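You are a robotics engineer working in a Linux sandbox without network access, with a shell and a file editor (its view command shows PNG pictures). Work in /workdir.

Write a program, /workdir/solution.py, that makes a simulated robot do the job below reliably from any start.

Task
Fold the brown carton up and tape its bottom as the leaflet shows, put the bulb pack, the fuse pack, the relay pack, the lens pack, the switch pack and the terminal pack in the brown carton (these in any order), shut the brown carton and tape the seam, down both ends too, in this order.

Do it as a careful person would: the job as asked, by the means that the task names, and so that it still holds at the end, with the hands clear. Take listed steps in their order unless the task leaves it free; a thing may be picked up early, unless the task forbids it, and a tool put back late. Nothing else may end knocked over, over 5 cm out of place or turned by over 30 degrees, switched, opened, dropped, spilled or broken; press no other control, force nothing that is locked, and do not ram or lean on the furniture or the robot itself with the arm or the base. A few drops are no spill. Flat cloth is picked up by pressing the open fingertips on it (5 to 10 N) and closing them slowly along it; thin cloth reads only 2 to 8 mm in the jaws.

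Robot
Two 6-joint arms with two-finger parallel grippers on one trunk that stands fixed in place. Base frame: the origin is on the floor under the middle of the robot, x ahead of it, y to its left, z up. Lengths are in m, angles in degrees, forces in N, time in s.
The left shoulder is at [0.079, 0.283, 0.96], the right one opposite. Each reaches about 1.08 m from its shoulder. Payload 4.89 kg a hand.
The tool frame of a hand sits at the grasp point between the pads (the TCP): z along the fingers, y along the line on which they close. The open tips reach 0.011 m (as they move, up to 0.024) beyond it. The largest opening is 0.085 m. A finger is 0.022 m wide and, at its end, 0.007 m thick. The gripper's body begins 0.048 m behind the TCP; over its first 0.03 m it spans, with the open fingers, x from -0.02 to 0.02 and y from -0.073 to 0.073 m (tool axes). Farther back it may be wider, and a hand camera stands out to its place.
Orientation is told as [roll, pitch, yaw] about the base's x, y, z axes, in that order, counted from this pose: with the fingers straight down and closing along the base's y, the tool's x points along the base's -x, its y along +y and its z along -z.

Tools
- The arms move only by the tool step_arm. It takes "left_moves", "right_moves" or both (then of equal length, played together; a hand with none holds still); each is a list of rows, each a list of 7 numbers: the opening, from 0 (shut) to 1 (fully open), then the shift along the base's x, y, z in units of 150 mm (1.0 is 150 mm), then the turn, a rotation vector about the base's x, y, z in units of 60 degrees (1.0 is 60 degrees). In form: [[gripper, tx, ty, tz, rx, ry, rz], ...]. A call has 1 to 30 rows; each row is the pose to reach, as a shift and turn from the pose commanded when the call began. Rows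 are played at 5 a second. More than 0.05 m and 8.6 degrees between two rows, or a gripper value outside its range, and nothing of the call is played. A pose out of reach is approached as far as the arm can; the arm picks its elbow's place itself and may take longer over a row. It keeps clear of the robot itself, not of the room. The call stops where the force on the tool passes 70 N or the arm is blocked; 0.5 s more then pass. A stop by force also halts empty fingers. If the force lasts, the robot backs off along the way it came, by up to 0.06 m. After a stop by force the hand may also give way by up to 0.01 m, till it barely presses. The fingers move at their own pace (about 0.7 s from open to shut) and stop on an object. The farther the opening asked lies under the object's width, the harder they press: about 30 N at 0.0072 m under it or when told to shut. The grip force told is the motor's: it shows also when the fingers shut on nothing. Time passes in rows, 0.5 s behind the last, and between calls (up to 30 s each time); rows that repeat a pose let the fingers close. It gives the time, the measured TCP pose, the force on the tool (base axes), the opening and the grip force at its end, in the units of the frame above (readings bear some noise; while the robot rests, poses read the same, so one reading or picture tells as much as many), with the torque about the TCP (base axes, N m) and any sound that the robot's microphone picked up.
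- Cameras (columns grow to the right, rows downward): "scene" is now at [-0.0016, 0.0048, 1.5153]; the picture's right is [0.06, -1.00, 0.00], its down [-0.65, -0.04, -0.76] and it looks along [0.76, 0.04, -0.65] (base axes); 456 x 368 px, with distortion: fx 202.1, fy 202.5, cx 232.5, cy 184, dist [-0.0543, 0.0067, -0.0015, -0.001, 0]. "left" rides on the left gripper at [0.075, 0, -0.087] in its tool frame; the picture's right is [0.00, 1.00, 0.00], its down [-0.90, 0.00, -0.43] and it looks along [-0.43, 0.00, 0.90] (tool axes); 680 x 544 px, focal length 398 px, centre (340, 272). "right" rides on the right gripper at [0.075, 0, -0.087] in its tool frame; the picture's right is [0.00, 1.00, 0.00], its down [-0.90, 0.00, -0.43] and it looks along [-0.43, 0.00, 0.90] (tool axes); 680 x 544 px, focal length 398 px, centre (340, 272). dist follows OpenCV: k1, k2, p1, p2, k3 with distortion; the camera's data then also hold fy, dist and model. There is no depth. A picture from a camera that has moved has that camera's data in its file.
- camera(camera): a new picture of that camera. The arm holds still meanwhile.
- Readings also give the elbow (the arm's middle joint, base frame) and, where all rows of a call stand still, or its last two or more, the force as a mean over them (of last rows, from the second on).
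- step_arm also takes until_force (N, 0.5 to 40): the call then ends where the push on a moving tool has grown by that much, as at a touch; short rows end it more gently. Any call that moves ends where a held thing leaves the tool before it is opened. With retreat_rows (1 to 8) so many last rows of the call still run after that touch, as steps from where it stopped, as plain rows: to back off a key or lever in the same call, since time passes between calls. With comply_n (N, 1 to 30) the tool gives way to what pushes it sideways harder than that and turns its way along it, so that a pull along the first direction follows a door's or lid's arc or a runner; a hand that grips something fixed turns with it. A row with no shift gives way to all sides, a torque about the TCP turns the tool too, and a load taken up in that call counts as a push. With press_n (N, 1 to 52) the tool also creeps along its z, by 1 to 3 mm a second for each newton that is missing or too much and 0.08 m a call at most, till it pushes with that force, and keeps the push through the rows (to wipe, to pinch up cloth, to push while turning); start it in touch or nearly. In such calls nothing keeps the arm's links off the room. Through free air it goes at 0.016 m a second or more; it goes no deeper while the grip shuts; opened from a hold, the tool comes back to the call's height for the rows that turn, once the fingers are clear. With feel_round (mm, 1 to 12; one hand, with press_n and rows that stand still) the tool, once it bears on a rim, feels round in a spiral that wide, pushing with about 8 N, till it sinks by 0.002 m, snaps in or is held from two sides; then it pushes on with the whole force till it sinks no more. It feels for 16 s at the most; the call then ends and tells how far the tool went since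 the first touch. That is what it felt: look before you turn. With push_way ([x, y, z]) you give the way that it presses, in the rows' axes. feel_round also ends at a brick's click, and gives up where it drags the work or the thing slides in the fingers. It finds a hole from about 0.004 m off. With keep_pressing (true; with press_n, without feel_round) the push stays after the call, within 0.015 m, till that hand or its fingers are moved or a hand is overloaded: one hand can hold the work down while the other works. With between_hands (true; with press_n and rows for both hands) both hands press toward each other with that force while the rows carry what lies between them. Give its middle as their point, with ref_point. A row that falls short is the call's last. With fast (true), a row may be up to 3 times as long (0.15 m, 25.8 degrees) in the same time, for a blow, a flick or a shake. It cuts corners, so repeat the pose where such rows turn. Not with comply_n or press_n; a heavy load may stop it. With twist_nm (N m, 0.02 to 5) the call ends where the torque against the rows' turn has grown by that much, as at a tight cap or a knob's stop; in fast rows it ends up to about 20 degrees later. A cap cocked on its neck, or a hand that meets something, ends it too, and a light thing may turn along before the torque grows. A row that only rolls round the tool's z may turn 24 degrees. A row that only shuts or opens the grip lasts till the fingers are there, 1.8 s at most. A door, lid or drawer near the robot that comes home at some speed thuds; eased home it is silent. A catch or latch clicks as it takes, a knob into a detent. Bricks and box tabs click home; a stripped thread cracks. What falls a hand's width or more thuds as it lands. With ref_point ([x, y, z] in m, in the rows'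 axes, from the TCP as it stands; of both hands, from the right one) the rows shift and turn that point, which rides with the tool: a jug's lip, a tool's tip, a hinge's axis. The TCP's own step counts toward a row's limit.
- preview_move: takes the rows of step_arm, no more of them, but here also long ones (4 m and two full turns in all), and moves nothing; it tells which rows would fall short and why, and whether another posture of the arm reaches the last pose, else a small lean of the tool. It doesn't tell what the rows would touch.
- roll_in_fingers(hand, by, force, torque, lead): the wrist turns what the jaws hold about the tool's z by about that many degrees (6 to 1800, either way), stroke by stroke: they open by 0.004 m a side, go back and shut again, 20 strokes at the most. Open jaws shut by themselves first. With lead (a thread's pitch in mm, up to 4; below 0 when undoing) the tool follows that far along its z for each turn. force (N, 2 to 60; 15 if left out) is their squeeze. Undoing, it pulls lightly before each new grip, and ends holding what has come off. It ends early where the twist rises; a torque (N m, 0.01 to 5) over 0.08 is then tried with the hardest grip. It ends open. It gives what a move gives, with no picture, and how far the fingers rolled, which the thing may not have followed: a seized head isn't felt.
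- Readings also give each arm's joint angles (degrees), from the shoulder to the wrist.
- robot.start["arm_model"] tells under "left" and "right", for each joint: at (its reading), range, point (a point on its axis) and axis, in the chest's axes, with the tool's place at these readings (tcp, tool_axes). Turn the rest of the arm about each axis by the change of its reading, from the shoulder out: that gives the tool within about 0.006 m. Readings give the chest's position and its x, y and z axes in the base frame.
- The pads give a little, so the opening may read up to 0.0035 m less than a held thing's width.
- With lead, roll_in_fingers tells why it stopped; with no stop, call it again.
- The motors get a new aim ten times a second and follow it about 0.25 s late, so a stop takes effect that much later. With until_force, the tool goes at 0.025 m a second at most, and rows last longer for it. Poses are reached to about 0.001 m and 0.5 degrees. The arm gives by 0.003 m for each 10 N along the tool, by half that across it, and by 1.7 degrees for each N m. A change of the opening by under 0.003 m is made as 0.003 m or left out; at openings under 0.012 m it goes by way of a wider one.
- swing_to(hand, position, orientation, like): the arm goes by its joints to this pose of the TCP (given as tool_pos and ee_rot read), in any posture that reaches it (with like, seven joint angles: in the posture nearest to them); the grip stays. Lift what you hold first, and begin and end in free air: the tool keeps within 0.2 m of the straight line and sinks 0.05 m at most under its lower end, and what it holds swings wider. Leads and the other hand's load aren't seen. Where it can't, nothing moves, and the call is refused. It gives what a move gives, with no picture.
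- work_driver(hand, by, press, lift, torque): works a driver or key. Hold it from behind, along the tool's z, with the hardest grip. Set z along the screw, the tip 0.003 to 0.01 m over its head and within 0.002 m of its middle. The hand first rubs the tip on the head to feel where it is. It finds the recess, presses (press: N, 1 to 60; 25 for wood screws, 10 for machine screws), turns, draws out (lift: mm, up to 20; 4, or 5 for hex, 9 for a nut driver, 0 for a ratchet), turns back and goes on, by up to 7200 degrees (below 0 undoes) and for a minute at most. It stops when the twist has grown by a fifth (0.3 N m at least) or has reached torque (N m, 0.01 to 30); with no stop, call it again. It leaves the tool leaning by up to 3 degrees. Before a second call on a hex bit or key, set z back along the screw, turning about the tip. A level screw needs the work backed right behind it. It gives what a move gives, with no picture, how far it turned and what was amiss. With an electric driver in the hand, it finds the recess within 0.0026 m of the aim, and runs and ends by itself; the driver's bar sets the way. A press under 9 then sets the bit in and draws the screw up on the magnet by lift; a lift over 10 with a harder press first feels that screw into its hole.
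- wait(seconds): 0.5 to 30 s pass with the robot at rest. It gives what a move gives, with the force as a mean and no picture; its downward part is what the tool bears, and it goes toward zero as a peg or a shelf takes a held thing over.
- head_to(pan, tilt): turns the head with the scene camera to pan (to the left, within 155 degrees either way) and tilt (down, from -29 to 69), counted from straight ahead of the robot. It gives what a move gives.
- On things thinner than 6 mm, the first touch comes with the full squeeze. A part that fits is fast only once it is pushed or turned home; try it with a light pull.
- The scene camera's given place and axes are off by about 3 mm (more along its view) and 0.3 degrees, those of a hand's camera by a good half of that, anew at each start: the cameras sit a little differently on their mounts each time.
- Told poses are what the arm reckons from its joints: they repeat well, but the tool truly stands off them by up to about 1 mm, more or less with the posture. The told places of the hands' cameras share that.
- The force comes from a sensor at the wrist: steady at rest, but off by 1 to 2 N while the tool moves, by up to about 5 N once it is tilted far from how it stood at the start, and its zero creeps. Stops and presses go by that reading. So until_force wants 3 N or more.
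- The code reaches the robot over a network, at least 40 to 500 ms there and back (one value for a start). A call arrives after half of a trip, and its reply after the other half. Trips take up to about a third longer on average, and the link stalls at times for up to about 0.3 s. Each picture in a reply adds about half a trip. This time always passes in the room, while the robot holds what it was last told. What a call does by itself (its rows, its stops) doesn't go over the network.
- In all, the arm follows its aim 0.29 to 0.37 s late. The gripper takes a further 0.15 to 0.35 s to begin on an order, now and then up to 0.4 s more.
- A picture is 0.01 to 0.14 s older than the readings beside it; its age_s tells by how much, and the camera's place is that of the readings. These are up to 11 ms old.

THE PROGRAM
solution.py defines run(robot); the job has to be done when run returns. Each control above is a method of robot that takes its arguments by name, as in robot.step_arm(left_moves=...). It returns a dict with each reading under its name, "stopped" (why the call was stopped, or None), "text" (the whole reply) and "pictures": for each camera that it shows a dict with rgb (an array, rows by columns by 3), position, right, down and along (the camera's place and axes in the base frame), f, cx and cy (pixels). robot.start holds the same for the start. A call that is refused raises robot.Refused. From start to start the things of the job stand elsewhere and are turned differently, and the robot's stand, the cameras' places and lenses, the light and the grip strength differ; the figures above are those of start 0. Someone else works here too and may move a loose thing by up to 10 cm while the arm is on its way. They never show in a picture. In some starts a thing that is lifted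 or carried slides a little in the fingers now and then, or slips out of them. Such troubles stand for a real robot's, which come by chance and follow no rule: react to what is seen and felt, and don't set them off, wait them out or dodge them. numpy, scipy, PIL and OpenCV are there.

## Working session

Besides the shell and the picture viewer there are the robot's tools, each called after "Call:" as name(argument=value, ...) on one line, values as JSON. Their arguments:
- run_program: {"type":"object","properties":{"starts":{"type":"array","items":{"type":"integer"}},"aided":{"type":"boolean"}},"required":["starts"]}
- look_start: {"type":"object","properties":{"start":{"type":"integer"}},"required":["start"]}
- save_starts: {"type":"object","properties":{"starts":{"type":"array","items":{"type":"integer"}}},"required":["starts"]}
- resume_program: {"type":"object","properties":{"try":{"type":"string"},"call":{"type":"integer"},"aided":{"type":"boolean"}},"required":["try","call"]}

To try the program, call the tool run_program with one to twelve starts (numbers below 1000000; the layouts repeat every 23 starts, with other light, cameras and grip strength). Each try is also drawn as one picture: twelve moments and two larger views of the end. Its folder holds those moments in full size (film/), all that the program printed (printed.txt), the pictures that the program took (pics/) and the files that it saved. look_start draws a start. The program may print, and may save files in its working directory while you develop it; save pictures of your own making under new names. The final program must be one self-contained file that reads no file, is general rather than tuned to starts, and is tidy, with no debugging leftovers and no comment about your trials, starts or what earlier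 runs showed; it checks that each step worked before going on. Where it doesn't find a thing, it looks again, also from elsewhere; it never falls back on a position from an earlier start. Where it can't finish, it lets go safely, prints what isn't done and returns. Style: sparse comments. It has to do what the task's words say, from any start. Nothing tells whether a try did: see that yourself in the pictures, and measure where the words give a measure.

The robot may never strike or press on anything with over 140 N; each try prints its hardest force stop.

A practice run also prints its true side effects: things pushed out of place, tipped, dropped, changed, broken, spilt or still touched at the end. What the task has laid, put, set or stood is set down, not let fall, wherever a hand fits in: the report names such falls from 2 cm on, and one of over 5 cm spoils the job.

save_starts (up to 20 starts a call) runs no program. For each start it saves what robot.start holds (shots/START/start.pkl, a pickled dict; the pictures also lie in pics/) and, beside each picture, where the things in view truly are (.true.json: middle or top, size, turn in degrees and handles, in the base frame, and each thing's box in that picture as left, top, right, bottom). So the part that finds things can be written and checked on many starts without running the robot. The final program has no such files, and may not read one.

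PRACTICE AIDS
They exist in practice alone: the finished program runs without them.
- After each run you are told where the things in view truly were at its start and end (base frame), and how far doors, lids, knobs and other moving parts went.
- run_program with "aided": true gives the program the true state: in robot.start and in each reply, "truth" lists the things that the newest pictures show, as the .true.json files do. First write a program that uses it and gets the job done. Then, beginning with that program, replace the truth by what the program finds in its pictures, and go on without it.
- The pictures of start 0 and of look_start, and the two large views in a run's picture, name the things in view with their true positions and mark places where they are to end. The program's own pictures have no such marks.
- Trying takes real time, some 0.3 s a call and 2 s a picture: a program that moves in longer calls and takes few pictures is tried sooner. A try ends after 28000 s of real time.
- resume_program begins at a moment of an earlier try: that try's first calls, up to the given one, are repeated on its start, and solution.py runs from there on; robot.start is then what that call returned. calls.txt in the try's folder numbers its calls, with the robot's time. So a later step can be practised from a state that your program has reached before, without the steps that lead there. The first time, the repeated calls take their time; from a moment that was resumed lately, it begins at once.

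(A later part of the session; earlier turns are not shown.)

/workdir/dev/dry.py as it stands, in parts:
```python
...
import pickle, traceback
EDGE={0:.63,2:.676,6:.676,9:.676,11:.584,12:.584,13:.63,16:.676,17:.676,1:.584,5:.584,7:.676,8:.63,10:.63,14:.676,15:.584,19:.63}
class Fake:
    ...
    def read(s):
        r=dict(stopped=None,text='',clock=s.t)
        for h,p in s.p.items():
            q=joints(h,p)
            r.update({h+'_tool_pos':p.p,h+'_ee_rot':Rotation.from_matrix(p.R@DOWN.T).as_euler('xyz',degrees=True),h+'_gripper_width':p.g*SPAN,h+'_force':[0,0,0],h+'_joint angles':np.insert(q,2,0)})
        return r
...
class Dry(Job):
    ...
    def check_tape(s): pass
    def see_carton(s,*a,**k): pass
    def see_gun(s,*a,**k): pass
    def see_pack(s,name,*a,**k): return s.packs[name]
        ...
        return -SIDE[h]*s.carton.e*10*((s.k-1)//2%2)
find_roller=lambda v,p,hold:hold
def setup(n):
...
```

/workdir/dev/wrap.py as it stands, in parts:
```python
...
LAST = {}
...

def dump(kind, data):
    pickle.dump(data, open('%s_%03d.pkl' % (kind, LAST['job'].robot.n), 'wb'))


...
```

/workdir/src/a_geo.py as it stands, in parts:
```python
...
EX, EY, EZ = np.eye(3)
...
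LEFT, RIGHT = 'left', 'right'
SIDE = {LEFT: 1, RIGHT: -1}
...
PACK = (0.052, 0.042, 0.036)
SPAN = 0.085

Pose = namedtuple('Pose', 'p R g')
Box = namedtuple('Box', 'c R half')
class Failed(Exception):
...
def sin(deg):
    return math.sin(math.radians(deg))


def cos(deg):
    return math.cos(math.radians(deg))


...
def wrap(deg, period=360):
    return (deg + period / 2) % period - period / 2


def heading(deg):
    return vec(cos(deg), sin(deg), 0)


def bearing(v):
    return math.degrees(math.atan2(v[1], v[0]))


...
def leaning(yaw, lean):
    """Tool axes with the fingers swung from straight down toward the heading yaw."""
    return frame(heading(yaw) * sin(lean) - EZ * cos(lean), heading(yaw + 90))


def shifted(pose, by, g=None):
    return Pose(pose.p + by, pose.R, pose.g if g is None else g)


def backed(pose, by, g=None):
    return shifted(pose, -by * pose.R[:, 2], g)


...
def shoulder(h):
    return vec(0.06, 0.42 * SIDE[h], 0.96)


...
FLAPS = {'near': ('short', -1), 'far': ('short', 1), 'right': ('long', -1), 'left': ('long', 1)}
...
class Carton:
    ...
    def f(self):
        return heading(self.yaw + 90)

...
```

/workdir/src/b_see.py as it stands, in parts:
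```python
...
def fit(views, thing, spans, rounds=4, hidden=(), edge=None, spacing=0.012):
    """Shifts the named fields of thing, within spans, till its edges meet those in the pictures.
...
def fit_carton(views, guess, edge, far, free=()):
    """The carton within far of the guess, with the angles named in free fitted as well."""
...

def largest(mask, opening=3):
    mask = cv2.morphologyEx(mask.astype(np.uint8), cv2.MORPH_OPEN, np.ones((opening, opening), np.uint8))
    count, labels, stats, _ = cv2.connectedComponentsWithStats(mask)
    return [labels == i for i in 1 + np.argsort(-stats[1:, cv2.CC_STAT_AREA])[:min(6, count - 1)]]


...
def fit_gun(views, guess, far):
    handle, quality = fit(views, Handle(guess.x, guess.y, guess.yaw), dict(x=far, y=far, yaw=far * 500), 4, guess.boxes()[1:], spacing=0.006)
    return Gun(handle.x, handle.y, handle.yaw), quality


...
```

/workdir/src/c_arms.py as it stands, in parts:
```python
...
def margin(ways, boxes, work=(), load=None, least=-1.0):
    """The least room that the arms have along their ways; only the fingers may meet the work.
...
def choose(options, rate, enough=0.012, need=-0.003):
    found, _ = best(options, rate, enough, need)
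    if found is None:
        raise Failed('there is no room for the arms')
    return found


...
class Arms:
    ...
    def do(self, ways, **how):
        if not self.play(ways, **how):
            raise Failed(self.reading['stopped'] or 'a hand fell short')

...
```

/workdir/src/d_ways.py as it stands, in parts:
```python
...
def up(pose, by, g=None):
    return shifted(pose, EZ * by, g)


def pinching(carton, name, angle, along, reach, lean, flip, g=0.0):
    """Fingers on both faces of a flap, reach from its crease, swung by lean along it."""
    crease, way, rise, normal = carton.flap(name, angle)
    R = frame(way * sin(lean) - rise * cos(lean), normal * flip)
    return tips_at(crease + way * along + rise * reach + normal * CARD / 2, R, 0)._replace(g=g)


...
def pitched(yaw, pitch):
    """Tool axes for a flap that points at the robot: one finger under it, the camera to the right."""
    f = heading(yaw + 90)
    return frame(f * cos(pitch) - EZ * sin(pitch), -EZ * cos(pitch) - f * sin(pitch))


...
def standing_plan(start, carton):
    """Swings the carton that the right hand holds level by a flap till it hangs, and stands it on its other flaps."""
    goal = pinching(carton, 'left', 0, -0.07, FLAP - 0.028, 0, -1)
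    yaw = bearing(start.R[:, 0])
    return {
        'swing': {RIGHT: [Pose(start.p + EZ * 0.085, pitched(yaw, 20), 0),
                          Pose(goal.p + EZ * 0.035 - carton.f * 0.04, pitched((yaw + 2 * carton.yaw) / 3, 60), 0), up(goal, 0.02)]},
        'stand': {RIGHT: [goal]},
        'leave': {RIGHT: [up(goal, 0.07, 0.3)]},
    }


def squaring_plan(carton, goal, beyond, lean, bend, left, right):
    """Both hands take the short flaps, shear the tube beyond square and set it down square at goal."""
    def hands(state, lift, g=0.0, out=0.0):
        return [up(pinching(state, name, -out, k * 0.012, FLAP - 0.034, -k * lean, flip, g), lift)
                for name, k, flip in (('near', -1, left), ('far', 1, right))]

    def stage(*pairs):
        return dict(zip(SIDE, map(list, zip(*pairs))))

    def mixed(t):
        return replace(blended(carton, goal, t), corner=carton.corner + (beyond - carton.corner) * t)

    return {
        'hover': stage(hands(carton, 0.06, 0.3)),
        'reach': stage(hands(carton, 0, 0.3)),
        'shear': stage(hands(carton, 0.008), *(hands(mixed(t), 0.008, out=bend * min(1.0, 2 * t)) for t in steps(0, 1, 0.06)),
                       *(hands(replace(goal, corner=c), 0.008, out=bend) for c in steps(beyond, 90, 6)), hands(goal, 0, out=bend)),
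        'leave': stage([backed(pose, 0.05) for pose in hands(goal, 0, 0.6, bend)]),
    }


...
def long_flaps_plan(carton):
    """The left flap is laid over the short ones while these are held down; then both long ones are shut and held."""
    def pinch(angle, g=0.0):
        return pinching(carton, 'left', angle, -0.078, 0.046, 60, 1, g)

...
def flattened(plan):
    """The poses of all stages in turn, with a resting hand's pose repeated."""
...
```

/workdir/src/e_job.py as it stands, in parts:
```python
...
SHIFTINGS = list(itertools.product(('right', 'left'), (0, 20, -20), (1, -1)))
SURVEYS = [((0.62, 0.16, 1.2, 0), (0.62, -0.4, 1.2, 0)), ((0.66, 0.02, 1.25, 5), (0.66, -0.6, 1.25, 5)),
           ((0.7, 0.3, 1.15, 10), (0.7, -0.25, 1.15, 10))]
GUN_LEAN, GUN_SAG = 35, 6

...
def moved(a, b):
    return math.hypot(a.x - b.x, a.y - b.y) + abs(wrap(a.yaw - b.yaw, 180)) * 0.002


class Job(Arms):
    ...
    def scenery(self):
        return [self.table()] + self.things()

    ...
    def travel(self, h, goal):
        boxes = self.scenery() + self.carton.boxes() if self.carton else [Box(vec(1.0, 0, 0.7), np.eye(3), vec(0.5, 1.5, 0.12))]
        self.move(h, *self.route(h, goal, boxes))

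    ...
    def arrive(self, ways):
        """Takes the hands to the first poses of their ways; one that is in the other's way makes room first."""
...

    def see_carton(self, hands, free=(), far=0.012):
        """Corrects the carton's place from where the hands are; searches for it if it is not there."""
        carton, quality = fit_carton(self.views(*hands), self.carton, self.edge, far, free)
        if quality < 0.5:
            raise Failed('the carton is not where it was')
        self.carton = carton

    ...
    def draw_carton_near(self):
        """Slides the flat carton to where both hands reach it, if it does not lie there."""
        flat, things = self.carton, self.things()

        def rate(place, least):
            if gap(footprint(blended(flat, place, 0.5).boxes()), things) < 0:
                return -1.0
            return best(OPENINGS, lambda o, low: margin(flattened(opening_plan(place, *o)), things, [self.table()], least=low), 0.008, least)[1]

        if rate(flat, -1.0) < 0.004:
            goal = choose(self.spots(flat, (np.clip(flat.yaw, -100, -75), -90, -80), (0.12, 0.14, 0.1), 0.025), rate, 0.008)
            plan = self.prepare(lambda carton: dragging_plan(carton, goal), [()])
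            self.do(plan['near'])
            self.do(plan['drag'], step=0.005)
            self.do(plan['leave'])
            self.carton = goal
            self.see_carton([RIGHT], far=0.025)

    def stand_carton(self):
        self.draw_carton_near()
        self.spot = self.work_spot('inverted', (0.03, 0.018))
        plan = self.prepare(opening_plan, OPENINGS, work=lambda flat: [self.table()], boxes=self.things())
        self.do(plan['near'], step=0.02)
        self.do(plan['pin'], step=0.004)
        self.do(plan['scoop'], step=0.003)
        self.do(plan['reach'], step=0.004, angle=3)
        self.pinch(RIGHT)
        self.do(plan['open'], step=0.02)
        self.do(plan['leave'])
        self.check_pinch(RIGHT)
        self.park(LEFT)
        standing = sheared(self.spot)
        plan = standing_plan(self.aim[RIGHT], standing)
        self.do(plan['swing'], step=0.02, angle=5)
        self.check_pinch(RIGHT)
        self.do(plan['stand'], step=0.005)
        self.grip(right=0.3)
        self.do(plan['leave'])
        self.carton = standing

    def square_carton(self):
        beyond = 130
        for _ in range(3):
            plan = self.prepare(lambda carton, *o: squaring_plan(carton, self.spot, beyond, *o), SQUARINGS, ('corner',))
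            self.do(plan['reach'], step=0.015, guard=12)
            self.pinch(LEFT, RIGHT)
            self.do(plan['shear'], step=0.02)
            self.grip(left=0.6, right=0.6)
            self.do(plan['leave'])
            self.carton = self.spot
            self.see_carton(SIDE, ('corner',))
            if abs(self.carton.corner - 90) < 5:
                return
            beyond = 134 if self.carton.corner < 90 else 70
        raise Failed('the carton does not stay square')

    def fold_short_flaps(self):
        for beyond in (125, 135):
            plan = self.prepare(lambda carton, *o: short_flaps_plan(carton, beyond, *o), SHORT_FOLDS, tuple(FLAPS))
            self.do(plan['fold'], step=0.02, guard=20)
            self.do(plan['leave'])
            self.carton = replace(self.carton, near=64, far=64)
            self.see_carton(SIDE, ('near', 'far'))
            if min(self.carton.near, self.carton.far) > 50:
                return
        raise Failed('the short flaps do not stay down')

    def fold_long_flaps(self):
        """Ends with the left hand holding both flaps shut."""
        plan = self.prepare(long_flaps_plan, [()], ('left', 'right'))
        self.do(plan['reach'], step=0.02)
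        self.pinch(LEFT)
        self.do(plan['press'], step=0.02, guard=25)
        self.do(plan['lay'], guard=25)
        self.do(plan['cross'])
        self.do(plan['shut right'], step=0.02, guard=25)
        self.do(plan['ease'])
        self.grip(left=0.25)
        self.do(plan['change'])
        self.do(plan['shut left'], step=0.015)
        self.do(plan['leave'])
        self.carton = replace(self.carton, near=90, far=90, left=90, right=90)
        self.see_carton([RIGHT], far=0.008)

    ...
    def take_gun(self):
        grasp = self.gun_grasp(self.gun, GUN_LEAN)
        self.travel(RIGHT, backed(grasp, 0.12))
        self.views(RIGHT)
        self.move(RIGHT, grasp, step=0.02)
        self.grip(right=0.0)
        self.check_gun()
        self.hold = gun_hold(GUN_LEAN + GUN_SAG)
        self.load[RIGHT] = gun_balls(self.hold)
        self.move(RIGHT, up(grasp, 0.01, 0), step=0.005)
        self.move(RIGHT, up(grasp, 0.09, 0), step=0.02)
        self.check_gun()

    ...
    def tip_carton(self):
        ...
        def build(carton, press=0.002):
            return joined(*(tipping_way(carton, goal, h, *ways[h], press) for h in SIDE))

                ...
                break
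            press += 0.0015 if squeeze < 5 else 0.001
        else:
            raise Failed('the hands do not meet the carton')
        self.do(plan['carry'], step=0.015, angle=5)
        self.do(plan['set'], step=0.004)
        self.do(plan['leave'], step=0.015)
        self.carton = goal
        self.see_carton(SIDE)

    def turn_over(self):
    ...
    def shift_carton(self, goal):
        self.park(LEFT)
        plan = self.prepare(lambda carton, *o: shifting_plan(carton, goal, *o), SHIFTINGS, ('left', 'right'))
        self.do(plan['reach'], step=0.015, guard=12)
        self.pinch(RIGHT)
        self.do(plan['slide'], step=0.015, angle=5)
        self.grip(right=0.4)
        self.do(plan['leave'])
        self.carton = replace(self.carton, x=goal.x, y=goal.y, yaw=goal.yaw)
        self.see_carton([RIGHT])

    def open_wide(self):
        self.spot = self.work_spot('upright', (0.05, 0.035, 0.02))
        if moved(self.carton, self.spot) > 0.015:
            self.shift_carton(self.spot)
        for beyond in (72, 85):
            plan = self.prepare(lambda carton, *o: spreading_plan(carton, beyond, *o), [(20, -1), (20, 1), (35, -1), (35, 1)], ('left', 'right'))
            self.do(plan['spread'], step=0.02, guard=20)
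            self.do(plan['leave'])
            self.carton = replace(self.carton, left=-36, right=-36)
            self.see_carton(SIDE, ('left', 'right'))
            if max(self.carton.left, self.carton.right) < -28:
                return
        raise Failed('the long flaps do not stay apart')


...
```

```bash
cd /workdir; python3 - <<'E'
s=open('src/a_geo.py').read()
s=s.replace("SPAN = 0.085\n","SPAN = 0.085\nCAMERA = np.array([0.075, 0, -0.087])\n")
open('src/a_geo.py','w').write(s)
s=open('src/d_ways.py').read()
s=s.replace('''def pinching(''','''def viewing(h, target, swing, slant, distance):
    """The open hand with target in the free part of its picture, seen from about the hand's shoulder."""
    yaw = bearing(target - shoulder(h)) + swing * -SIDE[h]
    R = leaning(yaw, slant - 14)
    return Pose(target - distance * (heading(yaw) * sin(slant) - EZ * cos(slant)) - R @ CAMERA, R, 1)


def pinching(''',1)
old=s[s.index("    yaw = bearing(start.R[:, 0])"):s.index("def squaring_plan(")]
s=s.replace(old,'''    yaw, f = bearing(start.R[:, 0]), carton.f
    # hanging by its flap, the carton has its foot swung out to the left
    return {
        'swing': {RIGHT: [Pose(start.p + EZ * 0.085, pitched(yaw, 20), 0),
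                          Pose(goal.p + EZ * 0.035 - f * 0.08, pitched((yaw + 2 * carton.yaw) / 3, 60), 0), shifted(goal, EZ * 0.02 - f * 0.04)]},
        'stand': {RIGHT: [shifted(goal, EZ * 0.002 - f * 0.04), goal]},
        'leave': {RIGHT: [up(goal, 0.07, 0.3)]},
    }


''')
open('src/d_ways.py','w').write(s)

s=open('src/e_job.py').read()
s=s.replace(s[s.index("SURVEYS = "):s.index("GUN_LEAN,")],'''SURVEYS = [((0.66, 0.06, 1.22, 5), (0.66, -0.44, 1.22, 5)), ((0.68, 0.25, 1.25, 8), (0.68, -0.62, 1.25, 8)),
           ((0.62, -0.05, 1.15, 18), (0.62, -0.35, 1.15, 18))]
VIEWPOINTS = [(swing, slant) for slant in (36, 44, 52) for swing in (12, 25, 0)]
''')
old=s[s.index("    def see_carton("):s.index("    def pinch(")]
s=s.replace(old,'''    def view_of(self, target, hands, distance):
        """Pictures of a place, from viewpoints that the hands have room to take."""
        boxes = self.scenery() + self.carton.boxes()
        resting = {h: [self.aim[h]] for h in SIDE if h not in hands}

        def rate(ways, least):
            room = margin(ways, boxes, least=least)
            return min(room, margin({**ways, **resting}, [], least=least)) if resting else room

        options = itertools.product(*([(h, [viewing(h, target, *o, distance)]) for o in VIEWPOINTS] for h in hands))
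        self.arrive(choose(map(dict, options), rate, 0.025))
        return self.views(*hands)

    def see_carton(self, free=(), hands=SIDE):
        """Measures the carton's place and the angles named in free; searches round if it has been moved."""
        guess = self.carton
        views = self.view_of(guess.middle + EZ * 0.02, hands, 0.42)
        found = fit_carton(views, guess, self.edge, 0.02, free)
        if found[1] < 0.65:
            ring = [replace(guess, x=guess.x + r * cos(a), y=guess.y + r * sin(a), yaw=guess.yaw + d)
                    for r, step in ((0.0, 360), (0.045, 60), (0.09, 30)) for a in range(0, 360, step) for d in (-14, 14)]
            rough = max((fit(views, g, dict(x=0.03, y=0.03, yaw=16), 2, edge=self.edge, spacing=0.03) for g in ring), key=lambda f: f[1])
            found = max(found, fit_carton(views, rough[0], self.edge, 0.015, free), key=lambda f: f[1])
        if found[1] < 0.55:
            raise Failed('the carton was not found')
        self.carton = found[0]

    def stays(self, hands):
        return outline_fit(self.views(*hands), self.carton, self.edge) > 0.3

    def prepare(self, build, options, work=walls, boxes=None):
        """Chooses a plan, hovers at its start and makes sure that the carton is still where the plan has it."""
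        for _ in range(3):
            carton = self.carton
            option = choose(options, lambda o, least: margin(flattened(build(carton, *o)), boxes or self.scenery(),
                                                             work(carton), self.load, least))
            plan = build(carton, *option)
            self.arrive(plan['hover'])
            if self.stays(plan['hover']):
                return plan
            self.see_carton()
            if moved(carton, self.carton) < 0.008:
                self.arrive(plan['hover'])
                return build(self.carton, *option)
        raise Failed('the carton does not stay in place')

''')
s=s.replace("self.see_carton([RIGHT], far=0.025)","self.see_carton()")
s=s.replace("        self.carton = standing\n","        self.carton = standing\n        self.see_carton(('corner',))\n")
s=s.replace("SQUARINGS, ('corner',))","SQUARINGS)").replace("self.see_carton(SIDE, ('corner',))","self.see_carton(('corner', *FLAPS))")
s=s.replace("SHORT_FOLDS, tuple(FLAPS))","SHORT_FOLDS)").replace("self.see_carton(SIDE, ('near', 'far'))","self.see_carton(tuple(FLAPS))")
s=s.replace("[()], ('left', 'right'))","[()])").replace("self.see_carton([RIGHT], far=0.008)","self.see_carton(hands=[RIGHT])")
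s=s.replace("self.see_carton(SIDE)\n","self.see_carton()\n").replace("SHIFTINGS, ('left', 'right'))","SHIFTINGS)").replace("self.see_carton([RIGHT])","self.see_carton(tuple(FLAPS))")
s=s.replace("(35, 1)], ('left', 'right'))","(35, 1)])").replace("self.see_carton(SIDE, ('left', 'right'))","self.see_carton(tuple(FLAPS))")
s=s.replace("        self.do(plan['leave'])\n        self.carton = replace(self.carton, x=goal.x","        self.do(plan['leave'])\n        self.carton = replace(self.carton, x=goal.x")
s=s.replace('''        self.travel(RIGHT, backed(grasp, 0.12))
        self.views(RIGHT)
''','''        self.travel(RIGHT, backed(grasp, 0.12))
        gun, quality = fit_gun(self.views(RIGHT), self.gun, 0.008)
        print('   gun', self.gun, gun, quality)
''')
open('src/e_job.py','w').write(s)
s=open('src/b_see.py').read()
s=s.replace('''def largest(mask''','''def outline_fit(views, carton, edge):
    return fit(views, carton, dict(x=0.004, y=0.004, yaw=1), 2, edge=edge)[1]


def largest(mask''')
open('src/b_see.py','w').write(s)
s=open('dev/wrap.py').read()
s=s.replace('''def dump(kind''','''_outline_fit = outline_fit


def outline_fit(views, carton, edge):
    q = _outline_fit(views, carton, edge)
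    print('   #%d stays q%.2f' % (LAST['job'].robot.n, q))
    dump('stay', dict(views=[v.rec for v in views], guess=vars(carton), edge=edge, truth=LAST['job'].robot.truth))
    return q


def dump(kind''')
open('dev/wrap.py','w').write(s)
s=open('dev/dry.py').read()
s=s.replace("    def see_carton(s,*a,**k): pass\n","    def see_carton(s,free=(),hands=SIDE): s.view_of(s.carton.middle+EZ*.02,hands,.42)\n    def stays(s,h): return True\n").replace("EDGE={0:.63","EDGE={0:.676").replace("find_roller=lambda","fit_gun=lambda v,g,far:(g,1)\nfind_roller=lambda")
open('dev/dry.py','w').write(s)
E
python3 dev/dry.py stand_carton,square_carton,seal,turn_over,open_wide,seal 0,2,6,11 | grep -v gun; dev/build survey,stand_carton,square_carton,seal,turn_over,open_wide
```

```text
0 ok seal(0.10 -0.14 -48) turn(0.10 -0.14 -88) open(0.10 -0.14 -48) seal(0.10 -0.14 -48) t506 calls 169 cpu 2
2 ok seal(0.08 -0.26 -54) turn(0.10 -0.24 -80) open(0.10 -0.28 -48) seal(0.10 -0.28 -48) t534 calls 174 cpu 4
6 ok seal(0.08 -0.24 -48) turn(0.10 -0.28 -88) open(0.10 -0.30 -48) seal(0.10 -0.30 -48) t545 calls 174 cpu 4
11 ok seal(0.10 -0.19 -48) turn(0.10 -0.19 -88) open(0.10 -0.21 -48) seal(0.10 -0.21 -48) t505 calls 166 cpu 2
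1668 lines
```

Call:
run_program(starts=[0], aided=true)

```text
start 0: the program ran to its end; ended at 211 s after 80 calls; force stops 0; side effects: none; picture: runs/034_start0/film.png
truly, at the start (base frame, m): brown carton middle [0.843, -0.094, 0.722], turned -97.0 degrees; bulb pack middle [0.807, 0.234, 0.742], turned -99.0 degrees; brown carton inside top [0.802, -0.089, 0.798], turned -97.0 degrees; fuse pack middle [0.79, 0.15, 0.742], turned -104.0 degrees; relay pack middle [0.885, 0.219, 0.742], turned -100.0 degrees; lens pack middle [0.869, 0.135, 0.742], turned -97.0 degrees; switch pack middle [0.964, 0.204, 0.742], turned -103.0 degrees; terminal pack middle [0.947, 0.12, 0.742], turned -101.0 degrees; brown carton back bottom flap middle [0.74, -0.232, 0.731], turned to 0.0 degrees (shut 90.0, open 0.0); brown carton right bottom flap middle [0.74, -0.263, 0.724], turned to -0.0 degrees (shut 90.0, open 0.0); brown carton front bottom flap middle [0.758, -0.083, 0.722], turned to 0.0 degrees (shut 90.0, open 0.0); brown carton left bottom flap middle [0.765, -0.054, 0.728], turned to 0.0 degrees (shut 90.0, open 0.0); brown carton back wall middle [0.826, -0.242, 0.731], turned to 178.0 degrees (shut 90.0, open 0.0); green packing tray middle [0.877, 0.177, 0.726], turned -101.0 degrees; brown carton left wall middle [0.847, -0.064, 0.728], turned to 2.0 degrees (shut 90.0, open 0.0); brown carton back top flap middle [0.911, -0.253, 0.731], turned to 0.0 degrees (shut 90.0, open 0.0)
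truly, at the end (base frame, m): brown carton middle [0.725, -0.191, 0.844], turned -47.0 degrees; bulb pack middle [0.807, 0.234, 0.742], turned -99.0 degrees; brown carton inside top [0.781, -0.139, 0.886], turned -47.0 degrees; fuse pack middle [0.79, 0.15, 0.742], turned -104.0 degrees; relay pack middle [0.885, 0.219, 0.742], turned -100.0 degrees; lens pack middle [0.869, 0.135, 0.742], turned -97.0 degrees; switch pack middle [0.964, 0.204, 0.742], turned -103.0 degrees; terminal pack middle [0.947, 0.12, 0.742], turned -101.0 degrees; brown carton left bottom flap middle [0.711, -0.063, 0.926], turned to 0.0 degrees (shut 90.0, open 0.0); brown carton front bottom flap middle [0.725, -0.191, 0.93], turned to 0.9 degrees (shut 90.0, open 0.0); brown carton back bottom flap middle [0.842, -0.092, 0.93], turned to -0.0 degrees (shut 90.0, open 0.0); brown carton right bottom flap middle [0.856, -0.22, 0.926], turned to 0.4 degrees (shut 90.0, open 0.0); brown carton left wall middle [0.711, -0.063, 0.844], turned to 87.3 degrees (shut 90.0, open 0.0); brown carton back wall middle [0.842, -0.092, 0.844], turned to 92.7 degrees (shut 90.0, open 0.0); brown carton right wall middle [0.856, -0.22, 0.844], turned to 87.3 degrees (shut 90.0, open 0.0); brown carton left top flap middle [0.711, -0.063, 0.762], turned to -0.5 degrees (shut 90.0, open 0.0)
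truly, parts that move: brown carton back bottom flap turns from 90 (shut) to 0 (open) degrees: 0 at the start, -20 to 8.5 on the way, -0 at the end; brown carton right bottom flap turns from 90 (shut) to 0 (open) degrees: -0 at the start, -5.4 to 0.4 on the way, 0.4 at the end; brown carton front bottom flap turns from 90 (shut) to 0 (open) degrees: 0 at the start, 0 to 0.9 on the way, 0.9 at the end; brown carton left bottom flap turns from 90 (shut) to 0 (open) degrees: 0 at the start, -0.2 to 0.2 on the way, 0 at the end; brown carton back wall turns from 90 (shut) to 0 (open) degrees: 178 at the start, 89.6 to 178 on the way, 92.7 at the end; brown carton left wall turns from 90 (shut) to 0 (open) degrees: 2 at the start, 2 to 90.4 on the way, 87.3 at the end; brown carton back top flap turns from 90 (shut) to 0 (open) degrees: 0 at the start, 0 to 4.3 on the way, 1.5 at the end; brown carton front top flap turns from 90 (shut) to 0 (open) degrees: 0 at the start, 0 to 1.5 on the way, 1.5 at the end
== #5 t11 stand_carton fla(0.8356 -0.1687 -96.5 c90 n0 f0 r0 l0)
   #11 stays q0.80
   #17 stopped in row 14 (left hand): the held thing left the tool; the commanded pose is now the measured one
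   #30 see inv(0.7463 -0.1565 -47.6 c30 n0 f0 r0 l0) q0.91 err e-3.4 f0.1 yaw0.4 bbf=-0 fbf=1 lbf=0 ltf=-0 lw=32 rbf=-1
== #30 t85 square_carton inv(0.7463 -0.1565 -47.6 c30 n0 f0 r0 l0)
   #35 stays q0.79
   #46 see inv(0.7907 -0.1404 -43.4 c77 n0 f1 r0 l0) q0.85 err e3.1 f0.6 yaw0.6 bbf=-0 fbf=1 lbf=-0 ltf=-0 lw=80 rbf=0
   #52 stays q0.68
   #63 see inv(0.7886 -0.1416 -45.1 c82 n0 f2 r0 l0) q0.85 err e3.3 f-0.2 yaw-0.1 bbf=-0 fbf=1 lbf=-0 ltf=-0 lw=85 rbf=-0
   #69 stays q0.68
   #80 see inv(0.7852 -0.1432 -46.8 c84 n1 f1 r0 l0) q0.84 err e2.6 f-0.1 yaw0.2 bbf=-0 fbf=1 lbf=0 ltf=-0 lw=87 rbf=0
   #80 failed l F[1.1, 0.5, 0.0] w0.0851 r F[-0.9, -0.1, -2.4] w0.0848
  File "solution.py", line 1665, in script
    job.square_carton()
    ~~~~~~~~~~~~~~~~~^^
  File "solution.py", line 1642, in method
    return getattr(Job, name)(self, *a, **k)
           ~~~~~~~~~~~~~~~~~~^^^^^^^^^^^^^^^
  File "solution.py", line 1351, in square_carton
    raise Failed('the carton does not stay square')
<run_path>.Failed: the carton does not stay square

== #80 t210 end inv(0.7852 -0.1432 -46.8 c84 n1 f1 r0 l0)
```

```bash
cd /workdir; ls; wc -l src/*; cat src/a_geo.py
```

```text
dev
pics
runs
shots
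solution.py
src
start0
tools_dump.py
  335 src/a_geo.py
  306 src/b_see.py
  185 src/c_arms.py
  285 src/d_ways.py
  419 src/e_job.py
 1530 total
"""Folds up a carton, tapes its bottom, packs it, shuts it and tapes its top, with two arms."""
import itertools
import math
import re
from collections import namedtuple
from dataclasses import dataclass, replace

import cv2
import numpy as np
from scipy.ndimage import gaussian_filter1d
from scipy.spatial.transform import Rotation

EX, EY, EZ = np.eye(3)
DOWN = np.diag([-1.0, 1.0, -1.0])
LEFT, RIGHT = 'left', 'right'
SIDE = {LEFT: 1, RIGHT: -1}
OTHER = {LEFT: RIGHT, RIGHT: LEFT}
TABLE = 0.72
LONG, SHORT, WALL, FLAP, CARD = 0.21, 0.15, 0.096, 0.076, 0.0036
PACK = (0.052, 0.042, 0.036)
SPAN = 0.085
CAMERA = np.array([0.075, 0, -0.087])

Pose = namedtuple('Pose', 'p R g')
Box = namedtuple('Box', 'c R half')


class Failed(Exception):
    pass


# ---------------------------------------------------------------- geometry

def vec(*a):
    return np.array(a, float)


def unit(v):
    return v / np.linalg.norm(v)


def sin(deg):
    return math.sin(math.radians(deg))


def cos(deg):
    return math.cos(math.radians(deg))


def cross(a, b):
    return vec(a[1] * b[2] - a[2] * b[1], a[2] * b[0] - a[0] * b[2], a[0] * b[1] - a[1] * b[0])


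def wrap(deg, period=360):
    return (deg + period / 2) % period - period / 2


def heading(deg):
    return vec(cos(deg), sin(deg), 0)


def bearing(v):
    return math.degrees(math.atan2(v[1], v[0]))


def turn(axis, deg):
    x, y, z = unit(axis)
    k = np.array([[0, -z, y], [z, 0, -x], [-y, x, 0]])
    return np.eye(3) + sin(deg) * k + (1 - cos(deg)) * k @ k


def rotvec(R):
    return np.degrees(Rotation.from_matrix(R).as_rotvec())


def axes(x, y):
    return np.column_stack([x, y, cross(x, y)])


def frame(z, y):
    """Tool axes with the fingers along z, closing as nearly along y as that allows."""
    z = unit(z)
    y = unit(y - z * (y @ z))
    return np.column_stack([cross(y, z), y, z])


def leaning(yaw, lean):
    """Tool axes with the fingers swung from straight down toward the heading yaw."""
    return frame(heading(yaw) * sin(lean) - EZ * cos(lean), heading(yaw + 90))


def shifted(pose, by, g=None):
    return Pose(pose.p + by, pose.R, pose.g if g is None else g)


def backed(pose, by, g=None):
    return shifted(pose, -by * pose.R[:, 2], g)


def carried(pose, R, source, target):
    """The pose that moves a held thing's point source to target and turns the thing by R."""
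    return Pose(target + R @ (pose.p - source), R @ pose.R, pose.g)


def steps(a, b, most):
    return np.linspace(a, b, max(1, math.ceil(abs(b - a) / most)) + 1)[1:]


def tip_reach(g):
    """How far the fingertips stand beyond the TCP at the opening g."""
    return math.sqrt(0.0568 ** 2 - (g * SPAN / 2 - 0.0054) ** 2) - 0.032


def tips_at(point, R, g):
    return Pose(point - R[:, 2] * tip_reach(g), R, g)


def touching(point, normal, R, g):
    """The pose that sets the fingertips' nearest corner on the plane through point."""
    half = 0.011 * abs(R[:, 0] @ normal) + (g * SPAN / 2 + 0.007) * abs(R[:, 1] @ normal)
    return tips_at(point + normal * half, R, g)


def gap(balls, boxes):
    """The least distance between balls (rows of x, y, z, radius) and boxes."""
    if not len(boxes) or not len(balls):
        return 1.0
    c, R, half = (np.array(v) for v in zip(*boxes))
    d = np.abs((balls[None, :, :3] - c[:, None]) @ R) - half[:, None]
    d = np.linalg.norm(np.maximum(d, 0), axis=2) + np.minimum(d.max(axis=2), 0)
    return float((d - balls[:, 3]).min())


def apart(a, b):
    return float((np.linalg.norm(a[:, None, :3] - b[None, :, :3], axis=2) - a[:, None, 3] - b[None, :, 3]).min())


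def placed(balls, p, R):
    return np.column_stack([balls[:, :3] @ R.T + p, balls[:, 3]])


# ---------------------------------------------------------------- the arms

UPPER, FORE, OFFSET, WRIST, TOOL = 0.425, 0.392, 0.134, 0.1, 0.242
LIMITS = np.array([[-170, 170], [-95, 112], [2, 164], [-66, 273], [-170, 170], [-175, 175]])
BODY = np.array([[0, 0, -0.26, 0.046], [0, 0, -0.21, 0.044], [0, 0, -0.165, 0.042], [0, 0, -0.125, 0.04],
                 [0, 0, -0.1, 0.034], [-0.046, 0, -0.094, 0.016], [-0.046, 0, -0.112, 0.016],
                 [0.08, 0, -0.098, 0.018], [0.058, 0, -0.11, 0.01],
                 [0, 0.052, -0.088, 0.019], [0, -0.052, -0.088, 0.019]])


def shoulder(h):
    return vec(0.06, 0.42 * SIDE[h], 0.96)


def joints(h, pose):
    """The six joint angles for a tool pose with the elbow up, or None out of reach."""
    k, (x, y, z) = SIDE[h], pose.R.T
    d = pose.p - TOOL * z - shoulder(h)
    radius = math.hypot(d[0], d[1])
    if radius < 0.2:
        return None
    head = bearing(d) + k * math.degrees(math.asin(OFFSET / radius))
    ahead, across = heading(head), heading(head + 90)
    link = unit(cross(z, across))
    d = d - WRIST * link
    far, high = d @ ahead, d[2]
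    c = (far ** 2 + high ** 2 - UPPER ** 2 - FORE ** 2) / (2 * UPPER * FORE)
    if abs(c) > 1:
        return None
    bend = math.degrees(math.acos(c))
    lift = bearing((high, far)) - bearing((UPPER + FORE * c, FORE * sin(bend)))
    return vec(-k * head, lift, bend, (lift + bend + bearing((link @ ahead, link[2])) + 76) % 360 - 76,
               bearing((-k * z @ across, z @ cross(across, link))), -k * bearing((-link @ x, link @ y)))


def chain(h, q):
    """Elbow, forearm end, first wrist point, wrist, the arm plane's outer normal and the tool axes."""
    k = SIDE[h]
    ahead, across = heading(-k * q[0]), heading(90 - k * q[0])
    elbow = shoulder(h) + UPPER * (ahead * sin(q[1]) + EZ * cos(q[1]))
    end = elbow + FORE * (ahead * sin(q[1] + q[2]) + EZ * cos(q[1] + q[2]))
    rise = q[3] - q[1] - q[2]
    link = ahead * cos(rise) + EZ * sin(rise)
    z = cross(across, link) * sin(q[4]) - k * across * cos(q[4])
    x = k * cross(z, link) * sin(q[5]) - link * cos(q[5])
    first = end - k * across * OFFSET
    return elbow, end, first, first + WRIST * link, k * across, axes(x, cross(z, x))


def tool_pose(h, q, g):
    *_, wrist, _, R = chain(h, q)
    return Pose(wrist + TOOL * R[:, 2], R, g)


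def freedom(q):
    """Room left to the reach and the joint limits, in metres or their like."""
    stretch = math.sqrt(UPPER ** 2 + FORE ** 2 + 2 * UPPER * FORE * cos(q[2]))
    limit = min((q - LIMITS[:, 0]).min(), (LIMITS[:, 1] - q).min(), q[4] - 12, 168 - q[4])
    return min(UPPER + FORE - stretch, limit * 0.0025)


def hand_balls(pose, fingers=True):
    w = pose.g * SPAN / 2
    tip = tip_reach(pose.g)
    rows = [(0.036 + w * 0.55, -0.066, 0.016), (0.016 + w, tip - 0.06, 0.017)]
    if fingers:
        rows += [(0.006 + w, tip - 0.035, 0.012), (0.002 + w, tip - 0.02, 0.01), (0.001 + w, tip - 0.008, 0.008)]
    pairs = [(0, s * y, z, r) for y, z, r in rows for s in (1, -1)]
    return placed(np.vstack([BODY, pairs]), pose.p, pose.R)


def link_balls(h, q):
    elbow, end, first, wrist, out, _ = chain(h, q)
    rows = [(*(elbow + (end - elbow) * t), 0.046) for t in np.linspace(0.15, 1, 7)]
    rows += [(*(shoulder(h) + (elbow - shoulder(h)) * t - out * 0.138), 0.065) for t in np.linspace(0.4, 1, 5)]
    rows += [(*p, 0.047) for p in (end + out * 0.015, (end + first) / 2, first * 1.2 - wrist * 0.2, (first + wrist) / 2)]
    return np.array(rows + [(*elbow, 0.07)])


# ---------------------------------------------------------------- the things

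FLAPS = {'near': ('short', -1), 'far': ('short', 1), 'right': ('long', -1), 'left': ('long', 1)}


@dataclass(frozen=True)
class Carton:
    """The walls' middle, the seam's heading, the corner angle and how far the upper flaps are folded in.

    The seam runs along e from the near flap to the far one, and f points to the left of it."""
    x: float
    y: float
    yaw: float
    stance: str = 'inverted'
    corner: float = 90.0
    near: float = 0.0
    far: float = 0.0
    right: float = 0.0
    left: float = 0.0

    @property
    def e(self):
        return heading(self.yaw)

    @property
    def f(self):
        return heading(self.yaw + 90)

    @property
    def middle(self):
        height = {'flat': 0, 'inverted': FLAP + WALL / 2, 'side': CARD + SHORT / 2, 'upright': CARD + WALL / 2}
        return vec(self.x, self.y, TABLE + height[self.stance])

    def at(self, e, f, z):
        return self.middle + self.e * e + self.f * f + EZ * z

    def on_lid(self, e, f, z):
        return self.at(e, f, WALL / 2 + CARD + z)

    def crease(self, name):
        """Middle, direction and outward normal of an upper flap's crease."""
        kind, k = FLAPS[name]
        d = heading(self.yaw + self.corner)
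        if kind == 'long':
            return self.middle + k * d * SHORT / 2 + EZ * WALL / 2, self.e, k * self.f
        return self.at(k * LONG / 2, 0, WALL / 2 - 0.004), d, k * cross(d, EZ)

    def flap(self, name, angle=None):
        """The crease's middle and direction, the way up the flap and its outer normal."""
        angle = getattr(self, name) if angle is None else angle
        crease, along, out = self.crease(name)
        return crease, along, EZ * cos(angle) - out * sin(angle), out * cos(angle) + EZ * sin(angle)

    def boxes(self):
        e, f, mid, R = self.e, self.f, self.middle, axes(self.e, self.f)
        if self.stance == 'flat':
            layers = (-0.075, 0.105, 0.124, 0.0018, 0.0018), (0.075, 0.105, 0.124, 0.009, 0.003), (-0.105, 0.075, 0.12, 0.0075, 0.003)
            return [Box(mid + e * s + EZ * z, R, vec(a, b, c)) for s, a, b, z, c in layers]
        if self.stance == 'side':
            return [Box(mid - f * (FLAP - CARD) / 2, R, vec(LONG / 2 + CARD, (WALL + FLAP + CARD) / 2, SHORT / 2 + CARD))]
        out = []
        for name, (kind, _) in FLAPS.items():
            half = (LONG if kind == 'long' else SHORT) / 2
            crease, along, normal = self.crease(name)
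            out.append(Box(vec(*crease[:2], (TABLE + crease[2]) / 2) + normal * CARD / 2, np.column_stack([along, normal, EZ]),
                           vec(half + 0.002, CARD / 2, (crease[2] - TABLE) / 2)))
            *_, up, normal = self.flap(name)
            out.append(Box(crease + up * FLAP / 2 + normal * CARD / 2, np.column_stack([along, normal, up]),
                           vec(half - 0.001, CARD / 2, FLAP / 2)))
        return out


@dataclass(frozen=True)
class Pack:
    x: float
    y: float
    yaw: float
    floor: float
    size: tuple = PACK

    @property
    def middle(self):
        return vec(self.x, self.y, self.floor + self.size[2] / 2)

    def boxes(self):
        return [Box(self.middle, turn(EZ, self.yaw), vec(*self.size) / 2)]


# The tape gun's own axes: x along the handle toward the head, y toward the roll, z along the roll's axis.
ROLL, ROLLER = vec(0.129, 0.027, 0), vec(0.2345, -0.032, 0)
ROLL_RADIUS, ROLLER_RADIUS, TAPE = 0.0535, 0.012, 0.05
GUN_BALLS = np.array([[-0.045, 0, 0, 0.02], [0, 0, 0, 0.02], [0.07, 0.02, 0, 0.03], [0.129, 0.027, 0, 0.059],
                      [0.19, 0, 0, 0.04], [0.2345, -0.032, 0, 0.028]])


@dataclass(frozen=True)
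class Gun:
    x: float
    y: float
    yaw: float

    @property
    def middle(self):
        return vec(self.x, self.y, TABLE + 0.029)

    def boxes(self):
        R = turn(EZ, self.yaw)
        parts = ((0.005, 0, 0.066, 0.011, 0.017), (0.129, 0.027, 0.055, 0.055, 0.029), (0.21, -0.015, 0.04, 0.035, 0.029))
        return [Box(self.middle + R @ vec(x, y, 0), R, vec(*half)) for x, y, *half in parts]



class Handle(Gun):
    def boxes(self):
        return super().boxes()[:1]
```

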